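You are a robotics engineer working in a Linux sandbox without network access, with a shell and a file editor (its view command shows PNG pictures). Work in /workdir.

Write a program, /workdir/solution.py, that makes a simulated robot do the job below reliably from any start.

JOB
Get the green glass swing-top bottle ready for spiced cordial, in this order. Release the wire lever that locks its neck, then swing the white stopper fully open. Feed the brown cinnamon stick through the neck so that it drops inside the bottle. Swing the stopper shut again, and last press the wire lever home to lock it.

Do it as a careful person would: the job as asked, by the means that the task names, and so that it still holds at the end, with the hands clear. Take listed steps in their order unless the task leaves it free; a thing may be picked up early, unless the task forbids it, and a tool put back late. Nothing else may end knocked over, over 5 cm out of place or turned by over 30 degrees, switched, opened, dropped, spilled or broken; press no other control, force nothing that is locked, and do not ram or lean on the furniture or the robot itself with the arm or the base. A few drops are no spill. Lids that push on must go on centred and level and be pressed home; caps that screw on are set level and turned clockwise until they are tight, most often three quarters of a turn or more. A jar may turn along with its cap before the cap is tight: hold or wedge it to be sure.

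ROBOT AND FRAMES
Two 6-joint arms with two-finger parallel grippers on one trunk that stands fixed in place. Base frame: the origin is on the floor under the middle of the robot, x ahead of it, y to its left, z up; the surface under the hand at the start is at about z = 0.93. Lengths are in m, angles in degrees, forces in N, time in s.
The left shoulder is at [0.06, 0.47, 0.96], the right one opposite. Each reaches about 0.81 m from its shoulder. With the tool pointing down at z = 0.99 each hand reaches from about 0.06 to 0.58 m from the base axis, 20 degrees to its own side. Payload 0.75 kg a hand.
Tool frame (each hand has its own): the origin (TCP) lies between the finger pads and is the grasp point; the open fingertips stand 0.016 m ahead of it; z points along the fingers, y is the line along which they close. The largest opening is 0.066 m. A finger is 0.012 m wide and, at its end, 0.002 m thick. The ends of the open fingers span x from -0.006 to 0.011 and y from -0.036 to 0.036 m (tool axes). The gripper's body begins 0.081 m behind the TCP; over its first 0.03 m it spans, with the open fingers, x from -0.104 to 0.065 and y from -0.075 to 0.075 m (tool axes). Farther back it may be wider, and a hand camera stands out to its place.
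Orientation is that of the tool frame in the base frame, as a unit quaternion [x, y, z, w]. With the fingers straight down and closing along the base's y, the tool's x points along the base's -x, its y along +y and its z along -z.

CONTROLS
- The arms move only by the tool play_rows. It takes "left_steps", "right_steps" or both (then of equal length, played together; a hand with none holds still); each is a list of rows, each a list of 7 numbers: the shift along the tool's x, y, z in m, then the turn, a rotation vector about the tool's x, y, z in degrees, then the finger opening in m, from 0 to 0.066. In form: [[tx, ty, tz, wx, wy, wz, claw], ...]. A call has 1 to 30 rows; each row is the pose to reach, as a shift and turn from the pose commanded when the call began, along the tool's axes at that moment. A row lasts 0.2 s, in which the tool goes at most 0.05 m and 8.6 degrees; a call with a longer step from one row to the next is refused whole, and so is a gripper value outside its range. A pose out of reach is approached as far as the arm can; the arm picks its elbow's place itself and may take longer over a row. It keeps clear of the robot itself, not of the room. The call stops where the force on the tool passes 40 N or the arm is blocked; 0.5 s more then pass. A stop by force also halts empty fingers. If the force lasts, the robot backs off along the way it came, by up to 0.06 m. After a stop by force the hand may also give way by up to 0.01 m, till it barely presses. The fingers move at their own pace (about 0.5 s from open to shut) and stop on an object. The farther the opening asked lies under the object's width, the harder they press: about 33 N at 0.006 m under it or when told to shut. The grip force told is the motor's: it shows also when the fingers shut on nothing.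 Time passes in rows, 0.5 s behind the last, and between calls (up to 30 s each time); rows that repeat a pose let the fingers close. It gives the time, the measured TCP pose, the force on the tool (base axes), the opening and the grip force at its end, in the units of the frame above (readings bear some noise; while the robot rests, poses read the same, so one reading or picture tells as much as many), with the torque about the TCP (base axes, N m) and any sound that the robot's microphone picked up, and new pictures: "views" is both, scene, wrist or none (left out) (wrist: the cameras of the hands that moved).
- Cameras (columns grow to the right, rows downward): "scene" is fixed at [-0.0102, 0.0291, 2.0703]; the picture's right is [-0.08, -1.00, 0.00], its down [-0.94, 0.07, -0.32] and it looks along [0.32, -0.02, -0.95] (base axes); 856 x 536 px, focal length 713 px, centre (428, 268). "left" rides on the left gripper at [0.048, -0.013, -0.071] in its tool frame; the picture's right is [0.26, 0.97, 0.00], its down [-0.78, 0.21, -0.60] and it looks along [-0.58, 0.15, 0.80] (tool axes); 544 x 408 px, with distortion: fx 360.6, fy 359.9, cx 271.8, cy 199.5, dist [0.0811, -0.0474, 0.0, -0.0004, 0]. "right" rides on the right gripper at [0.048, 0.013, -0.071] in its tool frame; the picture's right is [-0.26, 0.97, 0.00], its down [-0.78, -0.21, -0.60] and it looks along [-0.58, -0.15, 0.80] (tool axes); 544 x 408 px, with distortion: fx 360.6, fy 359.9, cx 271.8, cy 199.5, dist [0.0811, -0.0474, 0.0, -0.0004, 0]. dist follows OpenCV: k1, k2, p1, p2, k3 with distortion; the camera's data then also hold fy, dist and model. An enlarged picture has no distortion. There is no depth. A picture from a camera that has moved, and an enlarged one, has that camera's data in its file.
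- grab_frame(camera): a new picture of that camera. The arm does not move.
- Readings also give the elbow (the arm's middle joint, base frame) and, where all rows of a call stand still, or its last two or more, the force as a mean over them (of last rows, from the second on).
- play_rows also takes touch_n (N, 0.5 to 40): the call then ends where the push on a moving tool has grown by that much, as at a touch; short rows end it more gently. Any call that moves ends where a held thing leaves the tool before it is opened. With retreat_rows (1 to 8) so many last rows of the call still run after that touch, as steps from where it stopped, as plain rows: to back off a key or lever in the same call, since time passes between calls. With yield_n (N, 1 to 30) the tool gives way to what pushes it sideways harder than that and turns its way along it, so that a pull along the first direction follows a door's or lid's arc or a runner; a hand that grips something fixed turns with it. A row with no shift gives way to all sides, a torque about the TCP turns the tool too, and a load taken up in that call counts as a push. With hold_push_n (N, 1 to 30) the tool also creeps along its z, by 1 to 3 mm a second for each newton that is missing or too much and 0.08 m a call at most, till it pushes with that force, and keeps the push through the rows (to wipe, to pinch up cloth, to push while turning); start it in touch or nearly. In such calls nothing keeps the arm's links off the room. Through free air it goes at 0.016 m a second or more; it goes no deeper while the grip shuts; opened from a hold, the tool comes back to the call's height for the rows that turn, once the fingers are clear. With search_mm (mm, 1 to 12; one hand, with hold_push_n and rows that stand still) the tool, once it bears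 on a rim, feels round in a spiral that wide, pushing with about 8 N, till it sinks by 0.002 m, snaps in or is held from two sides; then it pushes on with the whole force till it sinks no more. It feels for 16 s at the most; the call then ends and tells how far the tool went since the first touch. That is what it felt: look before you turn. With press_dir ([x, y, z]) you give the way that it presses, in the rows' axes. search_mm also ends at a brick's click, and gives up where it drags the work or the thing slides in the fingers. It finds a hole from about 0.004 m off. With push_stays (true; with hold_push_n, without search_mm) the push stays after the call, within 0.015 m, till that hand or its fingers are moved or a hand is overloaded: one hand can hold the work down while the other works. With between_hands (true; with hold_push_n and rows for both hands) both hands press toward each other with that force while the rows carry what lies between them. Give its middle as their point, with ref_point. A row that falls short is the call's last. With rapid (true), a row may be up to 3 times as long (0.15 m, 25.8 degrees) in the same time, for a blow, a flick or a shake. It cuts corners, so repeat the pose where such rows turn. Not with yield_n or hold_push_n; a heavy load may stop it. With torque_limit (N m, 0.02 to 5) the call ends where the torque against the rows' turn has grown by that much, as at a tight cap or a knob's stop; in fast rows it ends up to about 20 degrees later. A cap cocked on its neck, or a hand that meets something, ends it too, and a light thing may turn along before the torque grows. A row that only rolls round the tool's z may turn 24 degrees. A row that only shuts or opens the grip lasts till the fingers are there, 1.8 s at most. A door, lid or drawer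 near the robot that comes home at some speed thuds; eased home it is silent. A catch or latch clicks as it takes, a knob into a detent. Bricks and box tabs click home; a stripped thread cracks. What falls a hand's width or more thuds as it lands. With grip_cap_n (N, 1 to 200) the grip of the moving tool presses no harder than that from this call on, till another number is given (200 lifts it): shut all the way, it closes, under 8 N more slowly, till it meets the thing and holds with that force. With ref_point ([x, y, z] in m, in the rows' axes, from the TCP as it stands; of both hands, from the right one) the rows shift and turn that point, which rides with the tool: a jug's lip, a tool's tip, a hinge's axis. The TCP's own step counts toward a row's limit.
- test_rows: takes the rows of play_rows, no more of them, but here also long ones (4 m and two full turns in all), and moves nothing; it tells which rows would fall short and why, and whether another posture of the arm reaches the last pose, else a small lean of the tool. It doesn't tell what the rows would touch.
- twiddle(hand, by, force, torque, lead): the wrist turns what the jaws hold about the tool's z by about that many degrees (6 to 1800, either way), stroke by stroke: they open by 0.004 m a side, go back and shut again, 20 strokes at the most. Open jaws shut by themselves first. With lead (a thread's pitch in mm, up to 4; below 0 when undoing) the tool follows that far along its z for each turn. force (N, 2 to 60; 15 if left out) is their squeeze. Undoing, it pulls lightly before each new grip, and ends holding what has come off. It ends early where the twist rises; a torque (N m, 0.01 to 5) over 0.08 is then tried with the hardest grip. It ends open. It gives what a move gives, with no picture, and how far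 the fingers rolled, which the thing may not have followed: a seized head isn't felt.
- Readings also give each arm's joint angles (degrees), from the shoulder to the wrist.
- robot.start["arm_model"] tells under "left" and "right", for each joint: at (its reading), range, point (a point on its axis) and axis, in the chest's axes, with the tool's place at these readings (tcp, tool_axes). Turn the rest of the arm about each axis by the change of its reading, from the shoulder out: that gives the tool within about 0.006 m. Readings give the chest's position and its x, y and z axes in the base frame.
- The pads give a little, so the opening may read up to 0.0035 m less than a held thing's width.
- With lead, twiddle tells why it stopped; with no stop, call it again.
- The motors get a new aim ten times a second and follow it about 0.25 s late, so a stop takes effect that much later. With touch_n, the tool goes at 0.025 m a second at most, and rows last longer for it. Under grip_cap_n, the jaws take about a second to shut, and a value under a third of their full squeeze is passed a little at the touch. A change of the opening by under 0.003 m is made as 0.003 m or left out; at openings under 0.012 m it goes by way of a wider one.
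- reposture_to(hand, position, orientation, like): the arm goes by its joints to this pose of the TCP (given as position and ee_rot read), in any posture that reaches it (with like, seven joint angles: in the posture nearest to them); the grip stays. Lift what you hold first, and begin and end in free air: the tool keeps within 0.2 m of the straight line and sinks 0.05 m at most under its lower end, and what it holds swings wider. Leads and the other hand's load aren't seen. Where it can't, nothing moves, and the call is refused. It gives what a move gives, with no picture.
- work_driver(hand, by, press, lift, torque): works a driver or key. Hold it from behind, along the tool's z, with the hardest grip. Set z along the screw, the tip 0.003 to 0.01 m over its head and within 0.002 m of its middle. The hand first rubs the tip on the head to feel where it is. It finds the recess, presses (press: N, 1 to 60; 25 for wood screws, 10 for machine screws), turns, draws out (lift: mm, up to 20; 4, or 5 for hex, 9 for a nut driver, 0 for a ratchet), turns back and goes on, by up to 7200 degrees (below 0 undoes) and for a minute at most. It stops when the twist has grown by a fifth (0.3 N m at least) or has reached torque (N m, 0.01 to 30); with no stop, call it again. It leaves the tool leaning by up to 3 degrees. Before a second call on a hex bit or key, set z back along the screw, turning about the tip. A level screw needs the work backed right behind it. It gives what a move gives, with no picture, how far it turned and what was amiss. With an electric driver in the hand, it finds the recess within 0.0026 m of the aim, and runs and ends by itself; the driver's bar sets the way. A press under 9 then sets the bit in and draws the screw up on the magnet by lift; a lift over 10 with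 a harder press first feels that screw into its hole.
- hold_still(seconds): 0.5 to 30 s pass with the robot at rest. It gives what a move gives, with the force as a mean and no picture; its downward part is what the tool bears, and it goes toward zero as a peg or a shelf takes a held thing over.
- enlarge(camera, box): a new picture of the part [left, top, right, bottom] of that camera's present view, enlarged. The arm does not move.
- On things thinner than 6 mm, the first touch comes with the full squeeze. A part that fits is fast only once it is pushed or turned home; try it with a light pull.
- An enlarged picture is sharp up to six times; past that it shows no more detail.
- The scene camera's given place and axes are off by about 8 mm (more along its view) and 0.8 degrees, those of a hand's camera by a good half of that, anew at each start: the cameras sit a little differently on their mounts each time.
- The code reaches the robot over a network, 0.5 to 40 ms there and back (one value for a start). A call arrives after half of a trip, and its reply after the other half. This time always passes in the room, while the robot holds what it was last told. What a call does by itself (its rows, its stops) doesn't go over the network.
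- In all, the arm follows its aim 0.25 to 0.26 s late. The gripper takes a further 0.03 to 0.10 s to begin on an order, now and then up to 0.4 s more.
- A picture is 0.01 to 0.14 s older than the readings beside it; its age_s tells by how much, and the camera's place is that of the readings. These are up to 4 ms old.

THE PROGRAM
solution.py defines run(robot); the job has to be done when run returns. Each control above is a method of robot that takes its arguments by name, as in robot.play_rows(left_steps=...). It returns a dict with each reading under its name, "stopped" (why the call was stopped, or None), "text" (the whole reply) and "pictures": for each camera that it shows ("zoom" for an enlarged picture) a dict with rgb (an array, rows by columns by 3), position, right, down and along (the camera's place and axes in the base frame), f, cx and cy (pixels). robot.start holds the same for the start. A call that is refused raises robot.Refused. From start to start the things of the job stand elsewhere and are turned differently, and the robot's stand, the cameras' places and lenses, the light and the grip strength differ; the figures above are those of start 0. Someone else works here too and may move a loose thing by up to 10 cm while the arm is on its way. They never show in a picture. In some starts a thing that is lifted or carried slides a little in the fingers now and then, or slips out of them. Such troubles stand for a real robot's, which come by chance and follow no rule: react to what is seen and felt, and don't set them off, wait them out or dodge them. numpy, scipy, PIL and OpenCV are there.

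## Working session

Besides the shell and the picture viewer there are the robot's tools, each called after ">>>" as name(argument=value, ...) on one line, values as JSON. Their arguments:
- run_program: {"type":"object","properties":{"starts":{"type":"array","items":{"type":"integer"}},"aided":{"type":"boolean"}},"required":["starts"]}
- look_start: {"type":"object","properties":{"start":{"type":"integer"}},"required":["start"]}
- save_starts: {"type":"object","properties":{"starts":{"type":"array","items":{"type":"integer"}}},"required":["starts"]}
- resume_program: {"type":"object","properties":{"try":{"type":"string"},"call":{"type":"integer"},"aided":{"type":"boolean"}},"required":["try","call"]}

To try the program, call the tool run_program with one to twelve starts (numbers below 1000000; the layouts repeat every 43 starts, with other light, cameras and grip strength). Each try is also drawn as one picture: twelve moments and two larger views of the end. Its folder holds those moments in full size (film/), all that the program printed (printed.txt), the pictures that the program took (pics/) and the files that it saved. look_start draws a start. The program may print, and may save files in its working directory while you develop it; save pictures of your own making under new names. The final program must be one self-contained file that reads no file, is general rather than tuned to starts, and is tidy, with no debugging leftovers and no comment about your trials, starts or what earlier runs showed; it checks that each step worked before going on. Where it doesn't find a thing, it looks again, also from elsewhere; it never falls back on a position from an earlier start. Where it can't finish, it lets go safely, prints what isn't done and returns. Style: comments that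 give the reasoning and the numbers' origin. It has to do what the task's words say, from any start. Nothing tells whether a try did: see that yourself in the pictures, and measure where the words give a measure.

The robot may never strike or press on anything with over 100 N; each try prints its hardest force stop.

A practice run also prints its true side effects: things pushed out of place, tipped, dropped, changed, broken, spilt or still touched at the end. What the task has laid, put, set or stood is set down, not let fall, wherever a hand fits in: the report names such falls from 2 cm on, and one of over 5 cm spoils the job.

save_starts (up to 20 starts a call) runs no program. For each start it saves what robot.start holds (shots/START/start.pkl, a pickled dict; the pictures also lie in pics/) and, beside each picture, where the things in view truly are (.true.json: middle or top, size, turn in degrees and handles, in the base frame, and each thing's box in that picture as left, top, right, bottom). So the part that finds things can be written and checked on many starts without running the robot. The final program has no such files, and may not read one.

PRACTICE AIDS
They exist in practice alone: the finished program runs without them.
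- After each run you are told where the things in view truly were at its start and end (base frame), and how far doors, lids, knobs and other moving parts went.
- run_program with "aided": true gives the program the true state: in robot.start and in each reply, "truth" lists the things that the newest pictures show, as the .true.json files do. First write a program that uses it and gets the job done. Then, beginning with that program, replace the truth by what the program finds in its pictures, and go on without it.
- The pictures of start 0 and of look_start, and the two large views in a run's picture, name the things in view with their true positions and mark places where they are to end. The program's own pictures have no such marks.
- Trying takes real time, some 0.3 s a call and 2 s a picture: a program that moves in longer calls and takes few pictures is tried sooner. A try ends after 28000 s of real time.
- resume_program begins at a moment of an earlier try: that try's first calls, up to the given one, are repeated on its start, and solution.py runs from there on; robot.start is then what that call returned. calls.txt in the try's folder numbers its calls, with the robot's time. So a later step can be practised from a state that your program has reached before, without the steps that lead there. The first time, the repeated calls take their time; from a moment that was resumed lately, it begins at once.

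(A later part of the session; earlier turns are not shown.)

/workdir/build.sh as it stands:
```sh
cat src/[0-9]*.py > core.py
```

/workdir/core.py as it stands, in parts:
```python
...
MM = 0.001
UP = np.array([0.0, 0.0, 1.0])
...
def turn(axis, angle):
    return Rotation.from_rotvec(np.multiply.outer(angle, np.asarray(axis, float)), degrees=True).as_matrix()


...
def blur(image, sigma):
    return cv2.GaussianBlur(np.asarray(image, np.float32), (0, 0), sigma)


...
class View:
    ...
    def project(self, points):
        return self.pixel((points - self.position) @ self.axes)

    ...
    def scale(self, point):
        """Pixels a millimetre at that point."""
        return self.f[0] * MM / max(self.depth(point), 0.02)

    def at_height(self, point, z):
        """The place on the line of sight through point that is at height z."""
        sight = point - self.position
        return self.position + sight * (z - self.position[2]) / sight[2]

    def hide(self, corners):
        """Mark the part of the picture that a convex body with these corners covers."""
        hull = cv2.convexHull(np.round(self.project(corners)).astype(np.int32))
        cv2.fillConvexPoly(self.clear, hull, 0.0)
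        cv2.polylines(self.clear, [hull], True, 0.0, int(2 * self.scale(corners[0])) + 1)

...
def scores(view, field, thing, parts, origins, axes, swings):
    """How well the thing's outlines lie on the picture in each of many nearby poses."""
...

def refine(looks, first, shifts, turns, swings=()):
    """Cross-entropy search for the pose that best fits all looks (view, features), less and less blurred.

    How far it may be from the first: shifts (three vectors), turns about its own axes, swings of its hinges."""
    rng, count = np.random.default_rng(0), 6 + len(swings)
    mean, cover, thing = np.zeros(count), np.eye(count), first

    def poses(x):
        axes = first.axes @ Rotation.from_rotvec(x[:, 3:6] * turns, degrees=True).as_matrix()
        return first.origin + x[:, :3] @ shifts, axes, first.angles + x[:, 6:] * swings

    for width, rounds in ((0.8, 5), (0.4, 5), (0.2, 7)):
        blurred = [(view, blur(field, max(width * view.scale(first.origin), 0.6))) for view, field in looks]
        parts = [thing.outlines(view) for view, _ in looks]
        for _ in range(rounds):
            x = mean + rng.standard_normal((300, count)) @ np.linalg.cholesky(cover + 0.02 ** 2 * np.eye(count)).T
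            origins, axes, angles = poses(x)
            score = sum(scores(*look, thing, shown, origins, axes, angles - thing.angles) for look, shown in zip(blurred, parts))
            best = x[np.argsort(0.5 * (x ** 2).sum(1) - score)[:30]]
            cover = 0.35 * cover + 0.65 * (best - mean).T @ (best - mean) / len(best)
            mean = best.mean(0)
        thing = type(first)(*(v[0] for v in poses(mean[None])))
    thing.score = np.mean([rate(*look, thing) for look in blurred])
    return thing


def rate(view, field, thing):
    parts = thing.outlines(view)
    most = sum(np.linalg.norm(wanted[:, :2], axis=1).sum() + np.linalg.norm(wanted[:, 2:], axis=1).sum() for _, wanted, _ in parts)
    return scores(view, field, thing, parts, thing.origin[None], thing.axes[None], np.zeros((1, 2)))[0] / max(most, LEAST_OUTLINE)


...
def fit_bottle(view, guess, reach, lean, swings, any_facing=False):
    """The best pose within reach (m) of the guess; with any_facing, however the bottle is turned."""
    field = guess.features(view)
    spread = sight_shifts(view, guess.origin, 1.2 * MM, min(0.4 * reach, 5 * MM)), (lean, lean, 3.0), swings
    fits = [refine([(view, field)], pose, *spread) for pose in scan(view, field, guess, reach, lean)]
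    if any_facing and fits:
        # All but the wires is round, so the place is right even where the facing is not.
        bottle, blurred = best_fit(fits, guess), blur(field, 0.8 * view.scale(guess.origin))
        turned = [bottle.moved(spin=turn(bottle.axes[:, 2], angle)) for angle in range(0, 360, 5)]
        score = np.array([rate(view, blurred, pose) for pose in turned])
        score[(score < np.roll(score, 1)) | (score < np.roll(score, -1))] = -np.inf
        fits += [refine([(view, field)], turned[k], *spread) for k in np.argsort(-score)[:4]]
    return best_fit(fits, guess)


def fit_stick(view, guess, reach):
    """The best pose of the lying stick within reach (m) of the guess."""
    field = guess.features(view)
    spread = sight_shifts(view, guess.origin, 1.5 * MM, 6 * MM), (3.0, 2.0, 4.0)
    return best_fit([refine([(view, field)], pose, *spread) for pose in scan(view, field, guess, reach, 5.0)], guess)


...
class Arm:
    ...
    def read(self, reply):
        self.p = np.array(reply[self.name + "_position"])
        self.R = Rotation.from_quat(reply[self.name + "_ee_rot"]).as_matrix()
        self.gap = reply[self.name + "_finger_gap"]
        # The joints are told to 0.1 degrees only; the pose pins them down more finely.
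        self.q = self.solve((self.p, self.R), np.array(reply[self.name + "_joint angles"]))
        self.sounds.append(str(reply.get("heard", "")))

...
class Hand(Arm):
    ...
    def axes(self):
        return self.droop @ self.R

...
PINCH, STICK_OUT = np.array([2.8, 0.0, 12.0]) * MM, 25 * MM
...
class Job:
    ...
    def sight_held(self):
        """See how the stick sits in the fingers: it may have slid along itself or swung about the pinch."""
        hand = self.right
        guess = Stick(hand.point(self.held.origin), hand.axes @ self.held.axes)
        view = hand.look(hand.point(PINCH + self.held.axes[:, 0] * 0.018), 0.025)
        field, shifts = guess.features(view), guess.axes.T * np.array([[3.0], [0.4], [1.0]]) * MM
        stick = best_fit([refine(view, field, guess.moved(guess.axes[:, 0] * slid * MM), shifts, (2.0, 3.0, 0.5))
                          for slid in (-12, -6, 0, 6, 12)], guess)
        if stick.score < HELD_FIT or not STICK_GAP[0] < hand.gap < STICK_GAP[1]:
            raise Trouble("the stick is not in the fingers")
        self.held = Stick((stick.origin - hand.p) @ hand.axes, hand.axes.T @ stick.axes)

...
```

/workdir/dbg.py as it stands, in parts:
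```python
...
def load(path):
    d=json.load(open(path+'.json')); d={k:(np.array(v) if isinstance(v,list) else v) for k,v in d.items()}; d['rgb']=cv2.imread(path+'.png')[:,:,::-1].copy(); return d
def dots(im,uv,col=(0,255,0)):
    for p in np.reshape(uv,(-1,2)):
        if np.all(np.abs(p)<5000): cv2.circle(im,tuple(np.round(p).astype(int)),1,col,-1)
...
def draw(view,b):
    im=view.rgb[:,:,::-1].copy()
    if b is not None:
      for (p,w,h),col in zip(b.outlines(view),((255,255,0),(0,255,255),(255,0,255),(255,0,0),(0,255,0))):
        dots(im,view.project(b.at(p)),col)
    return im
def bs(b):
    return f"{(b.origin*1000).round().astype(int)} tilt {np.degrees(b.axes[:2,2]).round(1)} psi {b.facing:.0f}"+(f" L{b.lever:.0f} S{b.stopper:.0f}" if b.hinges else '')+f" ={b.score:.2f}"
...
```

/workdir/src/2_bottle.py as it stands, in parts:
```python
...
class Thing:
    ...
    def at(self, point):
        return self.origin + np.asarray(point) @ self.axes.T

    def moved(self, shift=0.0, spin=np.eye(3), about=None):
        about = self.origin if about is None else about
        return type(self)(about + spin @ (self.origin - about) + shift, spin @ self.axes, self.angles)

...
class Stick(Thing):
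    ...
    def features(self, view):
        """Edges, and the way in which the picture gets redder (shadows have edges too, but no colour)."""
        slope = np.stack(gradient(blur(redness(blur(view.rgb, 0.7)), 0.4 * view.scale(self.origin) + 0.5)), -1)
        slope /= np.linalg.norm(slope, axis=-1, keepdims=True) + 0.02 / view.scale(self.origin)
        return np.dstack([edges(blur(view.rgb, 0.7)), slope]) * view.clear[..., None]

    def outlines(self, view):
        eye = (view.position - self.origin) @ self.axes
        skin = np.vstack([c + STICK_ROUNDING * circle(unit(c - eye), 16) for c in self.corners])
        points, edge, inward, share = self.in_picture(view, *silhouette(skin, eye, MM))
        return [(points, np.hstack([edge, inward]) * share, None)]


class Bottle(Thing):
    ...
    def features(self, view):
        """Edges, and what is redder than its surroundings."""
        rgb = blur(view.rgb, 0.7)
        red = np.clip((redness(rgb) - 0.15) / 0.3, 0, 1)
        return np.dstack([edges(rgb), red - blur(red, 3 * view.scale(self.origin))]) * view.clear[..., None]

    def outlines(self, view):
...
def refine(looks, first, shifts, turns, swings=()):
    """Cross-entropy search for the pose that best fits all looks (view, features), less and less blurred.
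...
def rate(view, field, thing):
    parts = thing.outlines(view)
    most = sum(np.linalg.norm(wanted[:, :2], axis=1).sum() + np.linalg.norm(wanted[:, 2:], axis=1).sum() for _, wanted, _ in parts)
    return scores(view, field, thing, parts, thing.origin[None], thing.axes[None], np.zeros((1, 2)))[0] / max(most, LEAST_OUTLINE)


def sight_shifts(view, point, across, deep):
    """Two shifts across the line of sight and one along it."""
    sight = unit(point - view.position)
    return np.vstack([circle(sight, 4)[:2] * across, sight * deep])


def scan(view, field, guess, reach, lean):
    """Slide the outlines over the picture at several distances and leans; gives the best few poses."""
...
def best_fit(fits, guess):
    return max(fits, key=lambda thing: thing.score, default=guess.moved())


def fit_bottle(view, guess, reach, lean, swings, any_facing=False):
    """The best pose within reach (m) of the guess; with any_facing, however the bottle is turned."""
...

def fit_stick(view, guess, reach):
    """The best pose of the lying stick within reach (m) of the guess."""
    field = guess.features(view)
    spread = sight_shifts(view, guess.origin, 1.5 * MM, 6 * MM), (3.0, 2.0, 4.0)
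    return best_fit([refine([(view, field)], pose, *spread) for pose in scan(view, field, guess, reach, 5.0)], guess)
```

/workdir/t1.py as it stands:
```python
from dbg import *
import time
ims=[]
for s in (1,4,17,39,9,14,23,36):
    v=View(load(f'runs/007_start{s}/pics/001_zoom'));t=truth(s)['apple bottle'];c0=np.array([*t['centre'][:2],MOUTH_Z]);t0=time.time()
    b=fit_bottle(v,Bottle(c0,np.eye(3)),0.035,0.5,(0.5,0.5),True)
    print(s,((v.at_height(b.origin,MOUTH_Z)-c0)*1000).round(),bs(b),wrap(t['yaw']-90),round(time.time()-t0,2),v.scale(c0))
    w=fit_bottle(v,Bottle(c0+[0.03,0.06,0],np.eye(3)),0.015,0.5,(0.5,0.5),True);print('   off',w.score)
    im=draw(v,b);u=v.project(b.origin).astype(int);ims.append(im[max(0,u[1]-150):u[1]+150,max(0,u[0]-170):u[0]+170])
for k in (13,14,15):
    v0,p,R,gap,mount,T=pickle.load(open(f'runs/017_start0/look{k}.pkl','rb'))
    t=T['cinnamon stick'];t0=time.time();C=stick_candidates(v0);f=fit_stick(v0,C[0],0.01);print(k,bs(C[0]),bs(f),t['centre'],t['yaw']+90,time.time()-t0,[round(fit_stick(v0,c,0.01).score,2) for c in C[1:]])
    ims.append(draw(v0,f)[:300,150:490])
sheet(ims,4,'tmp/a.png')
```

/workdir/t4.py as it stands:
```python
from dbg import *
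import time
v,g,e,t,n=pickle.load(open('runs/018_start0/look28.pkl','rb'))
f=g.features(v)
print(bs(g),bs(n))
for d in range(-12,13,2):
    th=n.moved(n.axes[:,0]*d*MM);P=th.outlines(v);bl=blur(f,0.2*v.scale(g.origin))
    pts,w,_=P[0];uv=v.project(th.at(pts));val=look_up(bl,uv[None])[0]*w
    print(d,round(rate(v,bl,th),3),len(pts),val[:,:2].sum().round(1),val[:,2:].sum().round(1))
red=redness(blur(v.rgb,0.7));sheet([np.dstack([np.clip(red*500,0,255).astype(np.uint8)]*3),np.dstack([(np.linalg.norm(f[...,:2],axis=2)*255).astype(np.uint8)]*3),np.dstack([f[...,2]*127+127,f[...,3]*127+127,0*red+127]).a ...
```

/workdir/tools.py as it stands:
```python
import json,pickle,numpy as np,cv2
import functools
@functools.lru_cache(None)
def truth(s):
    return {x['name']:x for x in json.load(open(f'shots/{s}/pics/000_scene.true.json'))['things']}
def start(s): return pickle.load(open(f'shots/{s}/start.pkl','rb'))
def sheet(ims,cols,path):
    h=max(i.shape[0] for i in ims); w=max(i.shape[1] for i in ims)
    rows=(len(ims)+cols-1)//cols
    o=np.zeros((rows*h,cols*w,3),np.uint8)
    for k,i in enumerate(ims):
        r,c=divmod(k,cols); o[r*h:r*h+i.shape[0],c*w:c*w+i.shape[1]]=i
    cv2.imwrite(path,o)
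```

View /workdir/tmp/a.png

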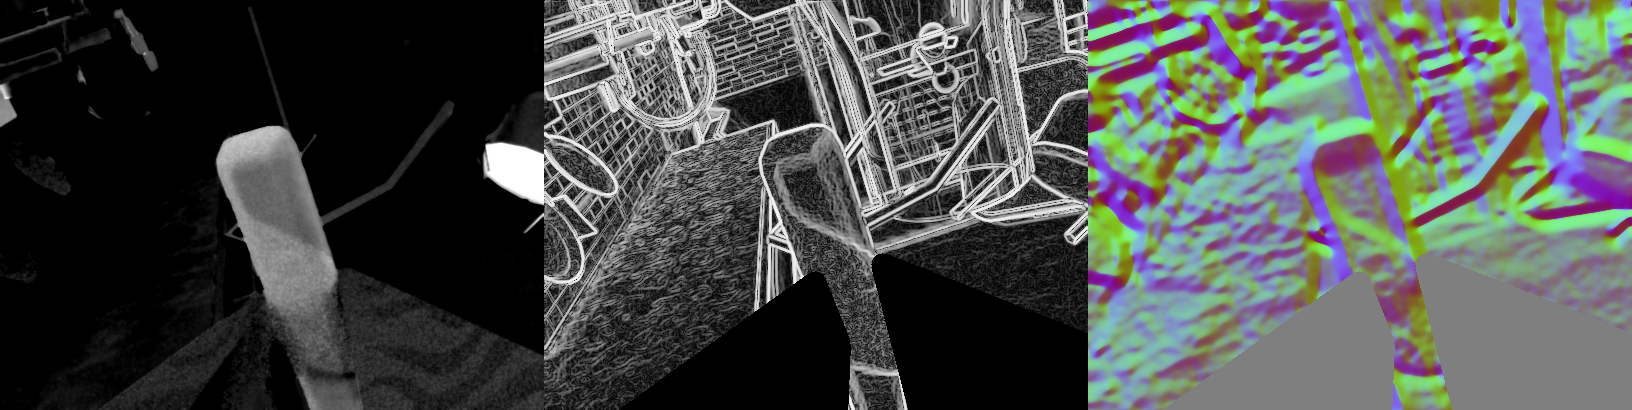

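```bash
cd /workdir; sed -i 's|slope = np.stack(gradient(blur(redness(blur(view.rgb, 0.7)), 0.4 \* view.scale(self.origin) + 0.5)), -1)|red = np.maximum(redness(blur(view.rgb, 0.7)), 0)\n        slope = np.stack(gradient(blur(red, 0.4 * view.scale(self.origin) + 0.5)), -1)|' src/2_bottle.py; sh build.sh; python t4.py | tail -13 | head -9
cat > t5.py <<'E'
from dbg import *
import time
def joint(looks,guess,axes,pinch):
    shifts=axes.T*np.array([[3.0],[0.4],[2.5]])*MM
    return best_fit([refine(looks,guess.moved(guess.axes[:,0]*slid*MM,turn(axes[:,1],swing),pinch),shifts,(2.0,7.0,0.5)) for slid in (-8,0,8) for swing in (-20,0,20)],guess)
ims=[]
for tag in ('hover','hover2','in'):
    v,w,p,A,gap,b,held,T=pickle.load(open(f'runs/019_start0/both_{tag}.pkl','rb'))
    t0=time.time();f=fit_bottle(v,b,0.035,1.5,(1,1));print(tag,bs(b),'|',bs(f),round(time.time()-t0,1))
    im=draw(v,f)
    v.position=v.position+b.origin-f.origin
    st=T['cinnamon stick'];print('  truth rel',((np.array(st['centre'])-np.array(T['apple bottle']['centre'])-UP*0.104)*1000).round(1),st['tilt'])
    for slid,dz,sw in ((0,0,0),(9,0,0),(-9,2,12),(5,-3,-25),(0,4,30),(14,0,-10)):
        g=Stick(p+A@held.origin,A@held.axes);g=g.moved(g.axes[:,0]*slid*MM+A[:,2]*dz*MM,turn(A[:,1],sw),p+A@PINCH)
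        t0=time.time();looks=[(x,g.features(x)) for x in (v,w)];s=joint(looks,g,A,p+A@PINCH)
        print('  ',slid,dz,sw,'rel',((s.origin-b.origin)*1000).round(1),'end',((s.at([0.035,0,0])-b.origin)*1000).round(1),'held',((s.origin-p)@A*1000).round(1),(A.T@s.axes[:,0]).round(2),[round(rate(x,blur(f_,1),s),2) for x,f_ in looks],round(time.time()-t0,1))
    dots(im,v.project(s.at(s.outlines(v)[0][0])),(0,255,255));ims+= [im[:408,150:694],draw(w,s)]
sheet(ims,4,'tmp/a.png')
E
python t5.py
```

```text
-12 0.264 36 11.8 19.9
-10 0.287 40 16.8 17.7
-8 0.348 44 17.1 24.7
-6 0.54 48 23.9 40.9
-4 0.435 52 20.2 32.0
-2 0.447 56 20.5 33.2
0 0.492 60 24.8 34.3
2 0.487 64 24.5 35.3
4 0.465 68 24.5 36.3
hover [ 427   50 1141] tilt [-0.3 -0.6] psi -32 L60 S130 =0.45 | [ 430   40 1135] tilt [0.2 0.2] psi -25 L60 S131 =0.48 0.3
  truth rel [ 1. -2. 49.] 81
   0 0 0 rel [ 1.5 -1.5 47.6] end [ 2.5 -6.8 13. ] held [-10.8   0.4  12. ] [ 1.   -0.02 -0.04] [np.float64(0.61), np.float64(0.49)] 0.8
   9 0 0 rel [ 1.5 -1.9 42.8] end [ 1.2 -7.3  8.2] held [-6.   0.4 12.2] [ 1.    0.01 -0.04] [np.float64(0.43), np.float64(0.68)] 0.7
   -9 2 12 rel [ 1.5 -1.5 47.6] end [ 2.5 -6.8 13. ] held [-10.8   0.4  12. ] [ 1.   -0.02 -0.04] [np.float64(0.61), np.float64(0.49)] 0.7
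   5 -3 -25 rel [ 1.5 -1.9 42.8] end [ 1.2 -7.3  8.3] held [-6.1  0.4 12.2] [ 1.    0.01 -0.04] [np.float64(0.41), np.float64(0.69)] 0.8
   0 4 30 rel [ 1.6 -1.5 47.2] end [ 2.6 -6.8 12.6] held [-10.4   0.3  12.1] [ 1.   -0.02 -0.04] [np.float64(0.61), np.float64(0.48)] 0.7
   14 0 -10 rel [ 1.5 -1.9 42.8] end [ 1.2 -7.3  8.2] held [-6.   0.4 12.2] [ 1.    0.01 -0.04] [np.float64(0.42), np.float64(0.69)] 0.8
hover2 [ 427   50 1141] tilt [-0.3 -0.6] psi -32 L60 S130 =0.45 | [ 430   40 1135] tilt [0.2 0.2] psi -25 L60 S131 =0.45 0.3
  truth rel [-1.  1. 51.] 89
   0 0 0 rel [-0.6  1.2 47.4] end [-0.   0.4 12.4] held [-6.8 -0.2 14.3] [ 1.   -0.   -0.04] [np.float64(0.6), np.float64(0.64)] 0.7
   9 0 0 rel [-0.6  1.2 47.4] end [-0.   0.4 12.4] held [-6.7 -0.2 14.3] [ 1.   -0.   -0.04] [np.float64(0.6), np.float64(0.65)] 0.7
   -9 2 12 rel [-0.6  1.2 47.5] end [-0.   0.4 12.6] held [-6.9 -0.2 14.3] [ 1.   -0.   -0.04] [np.float64(0.6), np.float64(0.64)] 0.7
   5 -3 -25 rel [-0.6  1.2 47.4] end [ 0.   0.3 12.5] held [-6.8 -0.2 14.3] [ 1.   -0.   -0.04] [np.float64(0.6), np.float64(0.65)] 0.7
   0 4 30 rel [-0.6  1.2 47.6] end [-0.1  0.4 12.6] held [-6.9 -0.2 14.3] [ 1.   -0.   -0.04] [np.float64(0.6), np.float64(0.64)] 0.7
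   14 0 -10 rel [-0.6  1.2 47.4] end [ 0.   0.3 12.4] held [-6.7 -0.2 14.3] [ 1.   -0.   -0.04] [np.float64(0.6), np.float64(0.65)] 0.8
in [ 427   50 1141] tilt [-0.3 -0.6] psi -32 L60 S130 =0.45 | [ 429   40 1137] tilt [0.1 0.2] psi -25 L60 S131 =0.43 0.3
  truth rel [-3.  1. 28.] 89
   0 0 0 rel [-2.8  1.3 35.5] end [-2.1  0.5  0.5] held [-18.5   0.1  14. ] [ 1.   -0.01 -0.03] [np.float64(0.48), np.float64(0.62)] 0.7
   9 0 0 rel [-2.6  1.2 27.2] end [-1.6  0.4 -7.8] held [-10.2  -0.   13.8] [ 1.   -0.02 -0.03] [np.float64(0.65), np.float64(0.44)] 0.8
   -9 2 12 rel [-2.8  1.3 35.5] end [-2.2  0.5  0.5] held [-18.5   0.1  14. ] [ 1.   -0.01 -0.03] [np.float64(0.48), np.float64(0.62)] 0.7
   5 -3 -25 rel [-2.6  1.2 27.6] end [-1.6  0.4 -7.3] held [-10.7   0.   13.8] [ 1.   -0.02 -0.03] [np.float64(0.66), np.float64(0.43)] 0.8
   0 4 30 rel [-2.8  1.3 35.5] end [-2.2  0.5  0.5] held [-18.5   0.1  14. ] [ 1.   -0.01 -0.03] [np.float64(0.48), np.float64(0.62)] 0.7
   14 0 -10 rel [-2.5  1.2 27.1] end [-1.5  0.4 -7.8] held [-10.2  -0.1  13.8] [ 1.   -0.02 -0.03] [np.float64(0.65), np.float64(0.43)] 0.7
```

View /workdir/tmp/a.png

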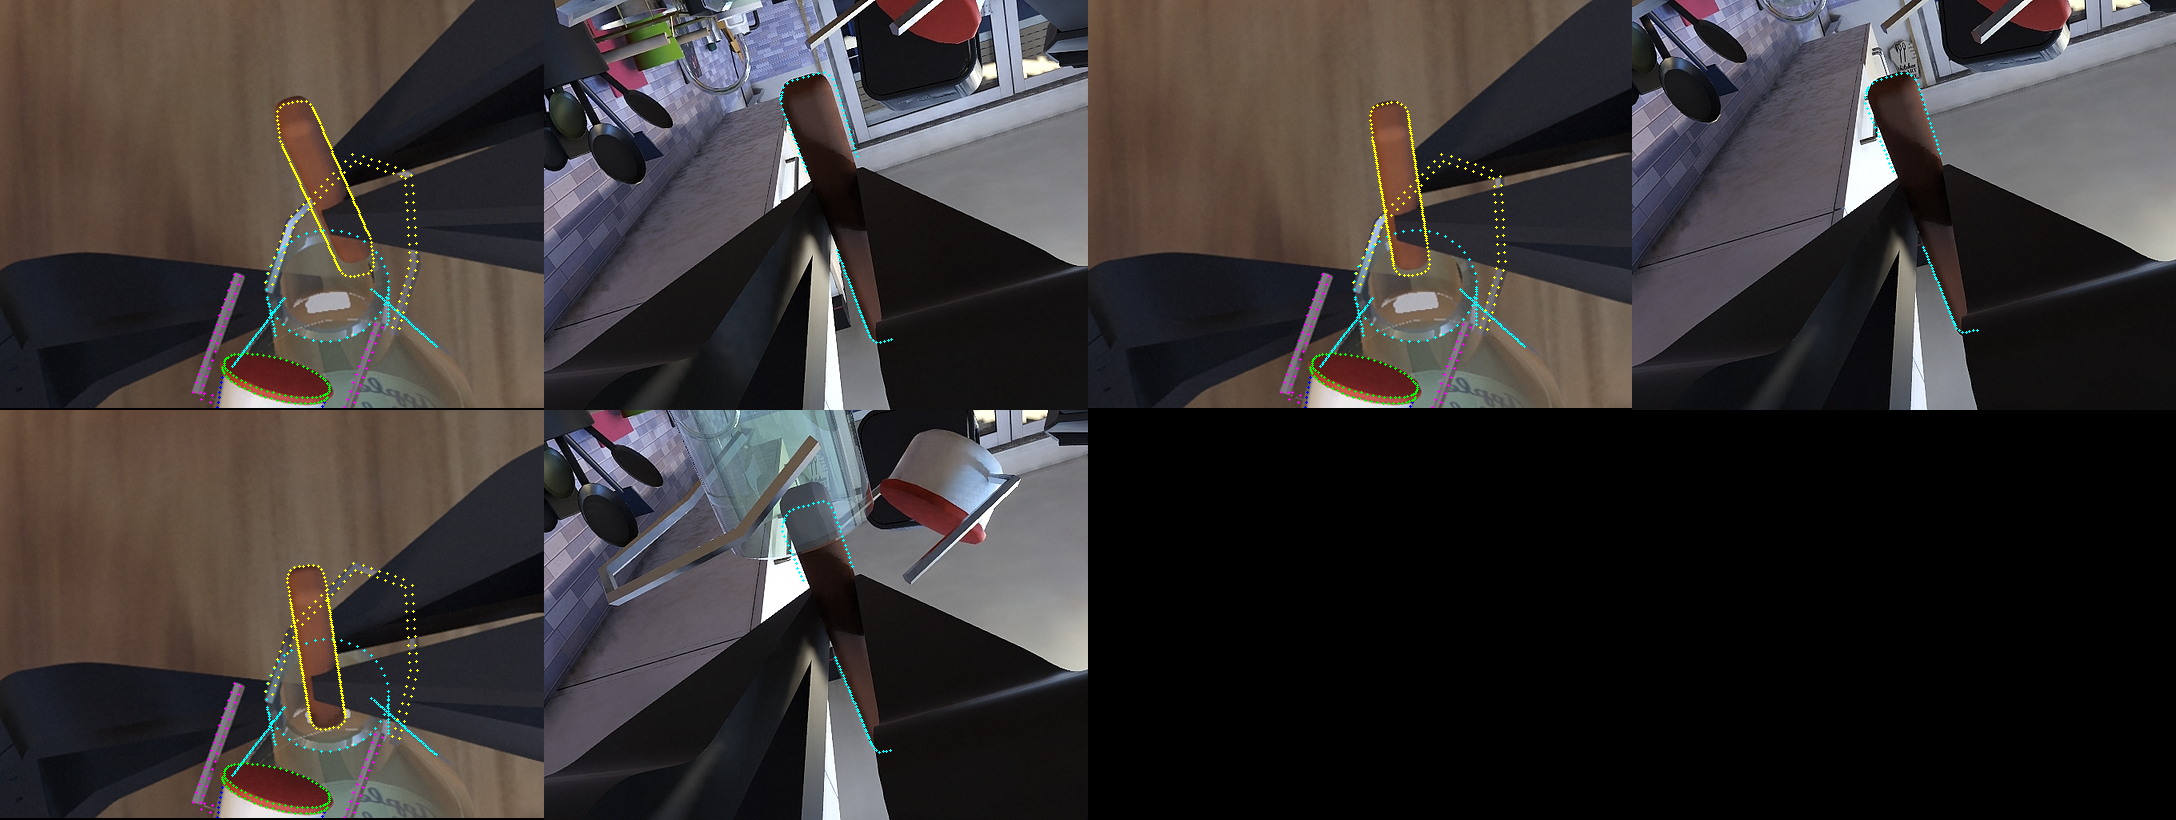

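```bash
cd /workdir; python - <<'E'
s=open('src/2_bottle.py').read()
old=s[s.index('def refine('):s.index('def rate(')]
new='''def refine(view, field, first, shifts, turns, swings=()):
    """Cross-entropy search for the best pose, on less and less blurred features.

    How far it may be from the first: shifts (three vectors), turns about its own axes, swings of its hinges."""
    rng, count = np.random.default_rng(0), 6 + len(swings)
    mean, cover, thing = np.zeros(count), np.eye(count), first

    def poses(x):
        axes = first.axes @ Rotation.from_rotvec(x[:, 3:6] * turns, degrees=True).as_matrix()
        return first.origin + x[:, :3] @ shifts, axes, first.angles + x[:, 6:] * swings

    for width, rounds in ((0.8, 5), (0.4, 5), (0.2, 7)):
        blurred, parts = blur(field, max(width * view.scale(first.origin), 0.6)), thing.outlines(view)
        for _ in range(rounds):
            x = mean + rng.standard_normal((300, count)) @ np.linalg.cholesky(cover + 0.02 ** 2 * np.eye(count)).T
            origins, axes, angles = poses(x)
            score = scores(view, blurred, thing, parts, origins, axes, angles - thing.angles) - 0.5 * (x ** 2).sum(1)
            best = x[np.argsort(-score)[:30]]
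            cover = 0.35 * cover + 0.65 * (best - mean).T @ (best - mean) / len(best)
            mean = best.mean(0)
        thing = type(first)(*(v[0] for v in poses(mean[None])))
    thing.score = rate(view, blurred, thing)
    return thing


'''
s=s.replace(old,new).replace('refine([(view, field)], ','refine(view, field, ')
s=s.replace('"""The best pose of the lying stick within reach (m) of the guess."""','"""The best pose of the stick within reach (m) of the guess."""')
open('src/2_bottle.py','w').write(s)

s=open('src/1_base.py').read()
old=s[s.index('    def at_height('):s.index('    def hide(')]
new='''    def on_plane(self, point, through, normal):
        """Where the line of sight through point meets that plane."""
        sight = point - self.position
        return self.position + sight * ((through - self.position) @ normal) / (sight @ normal)

'''
s=s.replace(old,new);open('src/1_base.py','w').write(s)
E
grep -n "at_height" -r src *.py | grep -v core.py
cat > t5.py <<'E'
from dbg import *
import time
for tag in ('hover','hover2','in'):
    v,w,p,A,gap,b,held,T=pickle.load(open(f'runs/019_start0/both_{tag}.pkl','rb'))
    f=fit_bottle(v,b,0.035,1.5,(1,1))
    v.position=v.position+b.origin-f.origin
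    st=T['cinnamon stick'];print('  truth rel',((np.array(st['centre'])-np.array(T['apple bottle']['centre'])-UP*0.104)*1000).round(1),st['tilt'])
    for slid,dz,sw in ((0,0,0),(9,0,4),(-9,2,12),(5,-3,-25),(0,4,37),(18,0,-10)):
        g=Stick(p+A@held.origin,A@held.axes);g=g.moved(g.axes[:,0]*slid*MM+A[:,2]*dz*MM,turn(A[:,1],sw),p+A@PINCH)
        t0=time.time();F=[fit_stick(v,g.moved(spin=turn(A[:,1],k),about=p+A@PINCH),0.014) for k in range(-40,41,8)];s=best_fit(F,g);sc=s.score
        s=s.moved(v.on_plane(s.origin,p,A[:,1])-s.origin)
        print('  ',slid,dz,sw,'rel',((s.origin-b.origin)*1000).round(1),'end',((s.at([0.035,0,0])-b.origin)*1000).round(1),'held',((s.origin-p)@A*1000).round(1),(A.T@s.axes[:,0]).round(2),np.round([x.score for x in F],2),round(time.time()-t0,1))
v,w,p,A,gap,b,held,T=pickle.load(open(f'runs/019_start0/both_rel.pkl','rb'))
f=fit_bottle(v,b,0.035,1.5,(1,1));v.position=v.position+b.origin-f.origin
print('empty',np.round([fit_stick(v,g.moved(spin=turn(A[:,1],k),about=p+A@PINCH),0.014).score for k in range(-40,41,8)],2))
E
sh build.sh; python t5.py
```

```text
src/6_job.py:68:                return Stick(close.at_height(stick.origin, COUNTER_Z + STICK_HALF[2]), turn(UP, stick.facing))
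t1.py:7:    print(s,((v.at_height(b.origin,MOUTH_Z)-c0)*1000).round(),bs(b),wrap(t['yaw']-90),round(time.time()-t0,2),v.scale(c0))
  truth rel [ 1. -2. 49.] 81
   0 0 0 rel [ 1.9  0.7 60.5] end [10.3 -2.  26.6] held [-23.9  -0.   12.8] [ 0.97 -0.24  0.01] [0.24 0.18 0.26 0.3  0.29 0.73 0.64 0.71 0.43 0.2  0.24] 2.3
   9 0 4 rel [ 1.9  0.7 60.7] end [10.1 -2.1 26.8] held [-24.1   0.   12.8] [ 0.97 -0.24  0.01] [0.12 0.13 0.18 0.3  0.73 0.73 0.64 0.73 0.13 0.21 0.21] 2.1
   -9 2 12 rel [ 1.9  0.7 60.6] end [10.4 -1.9 26.8] held [-24.    0.   12.8] [ 0.97 -0.25  0.01] [0.35 0.27 0.3  0.72 0.73 0.63 0.73 0.13 0.22 0.24 0.26] 2.2
   5 -3 -25 rel [ 1.9  0.7 60.5] end [10.2 -2.  26.7] held [-23.9   0.   12.8] [ 0.97 -0.24  0.01] [0.24 0.24 0.24 0.24 0.13 0.14 0.3  0.29 0.73 0.65 0.72] 2.4
   0 4 37 rel [ 1.9  0.7 60.5] end [10.3 -1.9 26.6] held [-23.9   0.   12.8] [ 0.97 -0.24  0.01] [0.73 0.65 0.72 0.73 0.13 0.22 0.24 0.25 0.26 0.25 0.25] 2.3
   18 0 -10 rel [ 1.9  0.7 60.5] end [10.  -2.1 26.6] held [-23.9   0.   12.8] [ 0.97 -0.24  0.01] [0.21 0.12 0.13 0.14 0.3  0.3  0.73 0.73 0.64 0.43 0.11] 2.1
  truth rel [-1.  1. 51.] 89
   0 0 0 rel [-1.   1.6 64.1] end [ 7.5  1.3 30.2] held [-23.5  -0.   15. ] [ 0.97 -0.23 -0.04] [0.14 0.15 0.19 0.31 0.68 0.68 0.73 0.24 0.12 0.21 0.2 ] 2.0
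   9 0 4 rel [-0.8  1.3 49.9] end [ 0.2  0.5 14.9] held [-9.2  0.  14.4] [ 1.   -0.02 -0.04] [0.15 0.15 0.31 0.31 0.68 0.68 0.47 0.23 0.11 0.22 0.22] 2.3
   -9 2 12 rel [-1.   1.7 64. ] end [ 7.6  1.6 30.1] held [-23.4   0.   15. ] [ 0.97 -0.23 -0.03] [0.35 0.33 0.31 0.74 0.73 0.73 0.19 0.11 0.2  0.2  0.3 ] 2.2
   5 -3 -25 rel [-1.   1.7 64. ] end [ 7.4  1.6 30. ] held [-23.3  -0.   15.1] [ 0.97 -0.23 -0.03] [0.37 0.37 0.36 0.14 0.15 0.15 0.31 0.74 0.68 0.68 0.47] 2.4
   0 4 37 rel [-1.   1.7 64.1] end [ 7.5  1.6 30.1] held [-23.4   0.   15.1] [ 0.97 -0.23 -0.03] [0.74 0.68 0.73 0.12 0.09 0.2  0.21 0.3  0.3  0.29 0.25] 2.2
   18 0 -10 rel [-0.8  1.3 49.9] end [ 0.   0.4 14.9] held [-9.2  0.  14.4] [ 1.   -0.01 -0.04] [0.14 0.09 0.15 0.12 0.31 0.31 0.68 0.68 0.47 0.31 0.31] 2.3
  truth rel [-3.  1. 28.] 89
   0 0 0 rel [-2.8  1.5 41.9] end [5.5 1.2 7.9] held [-24.9   0.   14.3] [ 0.97 -0.23 -0.03] [0.15 0.23 0.22 0.19 0.68 0.68 0.72 0.34 0.14 0.13 0.13] 2.6
   9 0 4 rel [-2.6  1.2 27.6] end [-1.5  0.5 -7.4] held [-10.6   0.   13.9] [ 1.   -0.02 -0.03] [0.17 0.21 0.21 0.31 0.68 0.68 0.68 0.14 0.15 0.19 0.2 ] 2.3
   -9 2 12 rel [-2.8  1.6 41.8] end [5.6 1.5 7.8] held [-24.8   0.   14.3] [ 0.97 -0.23 -0.03] [0.24 0.35 0.68 0.73 0.67 0.72 0.14 0.14 0.13 0.29 0.29] 2.5
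   5 -3 -25 rel [-2.6  1.2 27.7] end [-1.4  0.5 -7.2] held [-10.7  -0.   13.8] [ 1.   -0.02 -0.03] [0.36 0.36 0.18 0.18 0.15 0.15 0.3  0.68 0.68 0.68 0.68] 2.5
   0 4 37 rel [-2.8  1.6 41.8] end [5.5 1.5 7.8] held [-24.8  -0.   14.3] [ 0.97 -0.23 -0.03] [0.73 0.68 0.72 0.14 0.14 0.13 0.29 0.29 0.28 0.27 0.23] 2.4
   18 0 -10 rel [-2.8  1.6 41.6] end [5.3 1.5 7.5] held [-24.6  -0.   14.3] [ 0.98 -0.22 -0.02] [0.18 0.18 0.18 0.19 0.21 0.34 0.73 0.68 0.68 0.23 0.24] 2.1
empty [0.34 0.19 0.18 0.21 0.21 0.22 0.25 0.21 0.18 0.23 0.23]
```

```bash
cd /workdir; python - <<'E'
s=open('src/2_bottle.py').read()
old=s[s.index('def fit_stick('):]
new='''def fit_stick(view, guess, reach, pinched=False):
    """The best pose of the stick within reach (m) of the guess. Flat pads leave a pinched one free only to swing."""
    field, (lean, turns) = guess.features(view), (0.0, (1.0, 4.0, 0.3)) if pinched else (5.0, (3.0, 2.0, 4.0))
    shifts = sight_shifts(view, guess.origin, 1.5 * MM, 6 * MM)
    return best_fit([refine(view, field, pose, shifts, turns) for pose in scan(view, field, guess, reach, lean)], guess)


'''
s=s.replace(old,new);open('src/2_bottle.py','w').write(s)
E
sed -i 's/,0.014)/,0.014,True)/g' t5.py; sed -i 's/v.at_height(b.origin,MOUTH_Z)/v.on_plane(b.origin,UP*MOUTH_Z,UP)/' t1.py; sh build.sh; python t5.py
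```

```text
  truth rel [ 1. -2. 49.] 81
   0 0 0 rel [ 1.9 -1.5 46.8] end [ 2.5 -7.1 12.2] held [-10.   -0.   12.1] [ 1.   -0.01 -0.05] [0.12 0.18 0.18 0.26 0.29 0.6  0.58 0.4  0.41 0.09 0.15] 1.9
   9 0 4 rel [ 1.9 -1.5 46.7] end [ 2.4 -7.1 12.1] held [-9.9  0.  12.1] [ 1.   -0.01 -0.05] [0.11 0.12 0.26 0.29 0.6  0.59 0.59 0.58 0.08 0.11 0.22] 1.8
   -9 2 12 rel [ 1.9 -1.5 46.6] end [ 2.5 -7.  12. ] held [-9.8 -0.  12.1] [ 1.   -0.01 -0.05] [0.34 0.34 0.26 0.58 0.58 0.57 0.56 0.13 0.09 0.21 0.25] 1.9
   5 -3 -25 rel [ 1.9 -1.5 46.7] end [ 2.5 -7.1 12.1] held [-9.9 -0.  12.1] [ 1.   -0.01 -0.05] [0.24 0.24 0.22 0.16 0.13 0.16 0.26 0.29 0.59 0.58 0.58] 2.0
   0 4 37 rel [ 1.9 -1.5 46.6] end [ 2.5 -7.  12.1] held [-9.9 -0.  12.1] [ 1.   -0.01 -0.05] [0.58 0.58 0.58 0.4  0.13 0.12 0.25 0.25 0.26 0.25 0.26] 1.9
   18 0 -10 rel [ 1.9 -1.5 46.7] end [ 2.3 -7.1 12.2] held [-9.9  0.  12.1] [ 1.   -0.01 -0.05] [0.12 0.12 0.13 0.13 0.28 0.29 0.6  0.59 0.59 0.58 0.11] 1.8
  truth rel [-1.  1. 51.] 89
   0 0 0 rel [-0.8  1.2 49.8] end [-0.   0.3 14.8] held [-9.1 -0.  14.4] [ 1.   -0.01 -0.04] [0.14 0.14 0.17 0.27 0.67 0.67 0.67 0.65 0.11 0.18 0.19] 1.8
   9 0 4 rel [-0.8  1.2 50. ] end [-0.1  0.3 15. ] held [-9.3  0.  14.4] [ 1.   -0.01 -0.04] [0.14 0.16 0.28 0.28 0.67 0.67 0.67 0.21 0.11 0.19 0.22] 1.9
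   -9 2 12 rel [-0.8  1.2 49.8] end [ 0.   0.3 14.8] held [-9.1  0.  14.4] [ 1.   -0.01 -0.04] [0.27 0.26 0.25 0.66 0.66 0.42 0.21 0.1  0.17 0.19 0.19] 1.8
   5 -3 -25 rel [-0.8  1.2 49.9] end [-0.1  0.3 14.9] held [-9.2  0.  14.4] [ 1.   -0.01 -0.04] [0.31 0.37 0.18 0.14 0.14 0.11 0.28 0.67 0.67 0.67 0.34] 1.9
   0 4 37 rel [-0.8  1.2 49.8] end [-0.   0.3 14.9] held [-9.2  0.  14.4] [ 1.   -0.01 -0.04] [0.67 0.67 0.62 0.12 0.09 0.19 0.19 0.19 0.29 0.29 0.29] 1.9
   18 0 -10 rel [-0.8  1.2 49.8] end [-0.2  0.3 14.8] held [-9.2  0.  14.4] [ 1.   -0.01 -0.04] [0.1  0.12 0.14 0.12 0.3  0.3  0.67 0.68 0.48 0.14 0.14] 2.1
  truth rel [-3.  1. 28.] 89
   0 0 0 rel [-2.6  1.2 27.6] end [-1.8  0.4 -7.4] held [-10.6  -0.   13.8] [ 1.   -0.01 -0.03] [0.15 0.23 0.23 0.16 0.67 0.67 0.67 0.4  0.13 0.13 0.12] 2.0
   9 0 4 rel [-2.6  1.2 27.6] end [-1.9  0.3 -7.4] held [-10.6   0.   13.8] [ 1.   -0.01 -0.03] [0.16 0.23 0.19 0.33 0.67 0.67 0.67 0.14 0.13 0.15 0.21] 1.9
   -9 2 12 rel [-2.6  1.2 27.6] end [-1.7  0.4 -7.4] held [-10.6   0.   13.8] [ 1.   -0.01 -0.03] [0.23 0.27 0.67 0.67 0.67 0.67 0.13 0.13 0.13 0.13 0.27] 2.2
   5 -3 -25 rel [-2.6  1.2 27.6] end [-1.8  0.3 -7.4] held [-10.6   0.   13.8] [ 1.   -0.01 -0.03] [0.37 0.16 0.18 0.17 0.15 0.16 0.16 0.67 0.67 0.67 0.67] 1.9
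   0 4 37 rel [-2.6  1.2 27.6] end [-1.8  0.3 -7.3] held [-10.7   0.   13.8] [ 1.   -0.01 -0.03] [0.67 0.67 0.4  0.13 0.13 0.13 0.12 0.28 0.28 0.28 0.2 ] 2.2
   18 0 -10 rel [-2.6  1.2 27.6] end [-1.9  0.3 -7.4] held [-10.6  -0.   13.8] [ 1.   -0.01 -0.03] [0.16 0.16 0.16 0.14 0.19 0.34 0.68 0.68 0.68 0.22 0.22] 1.9
empty [0.13 0.14 0.15 0.18 0.18 0.19 0.18 0.17 0.17 0.12 0.23]
```

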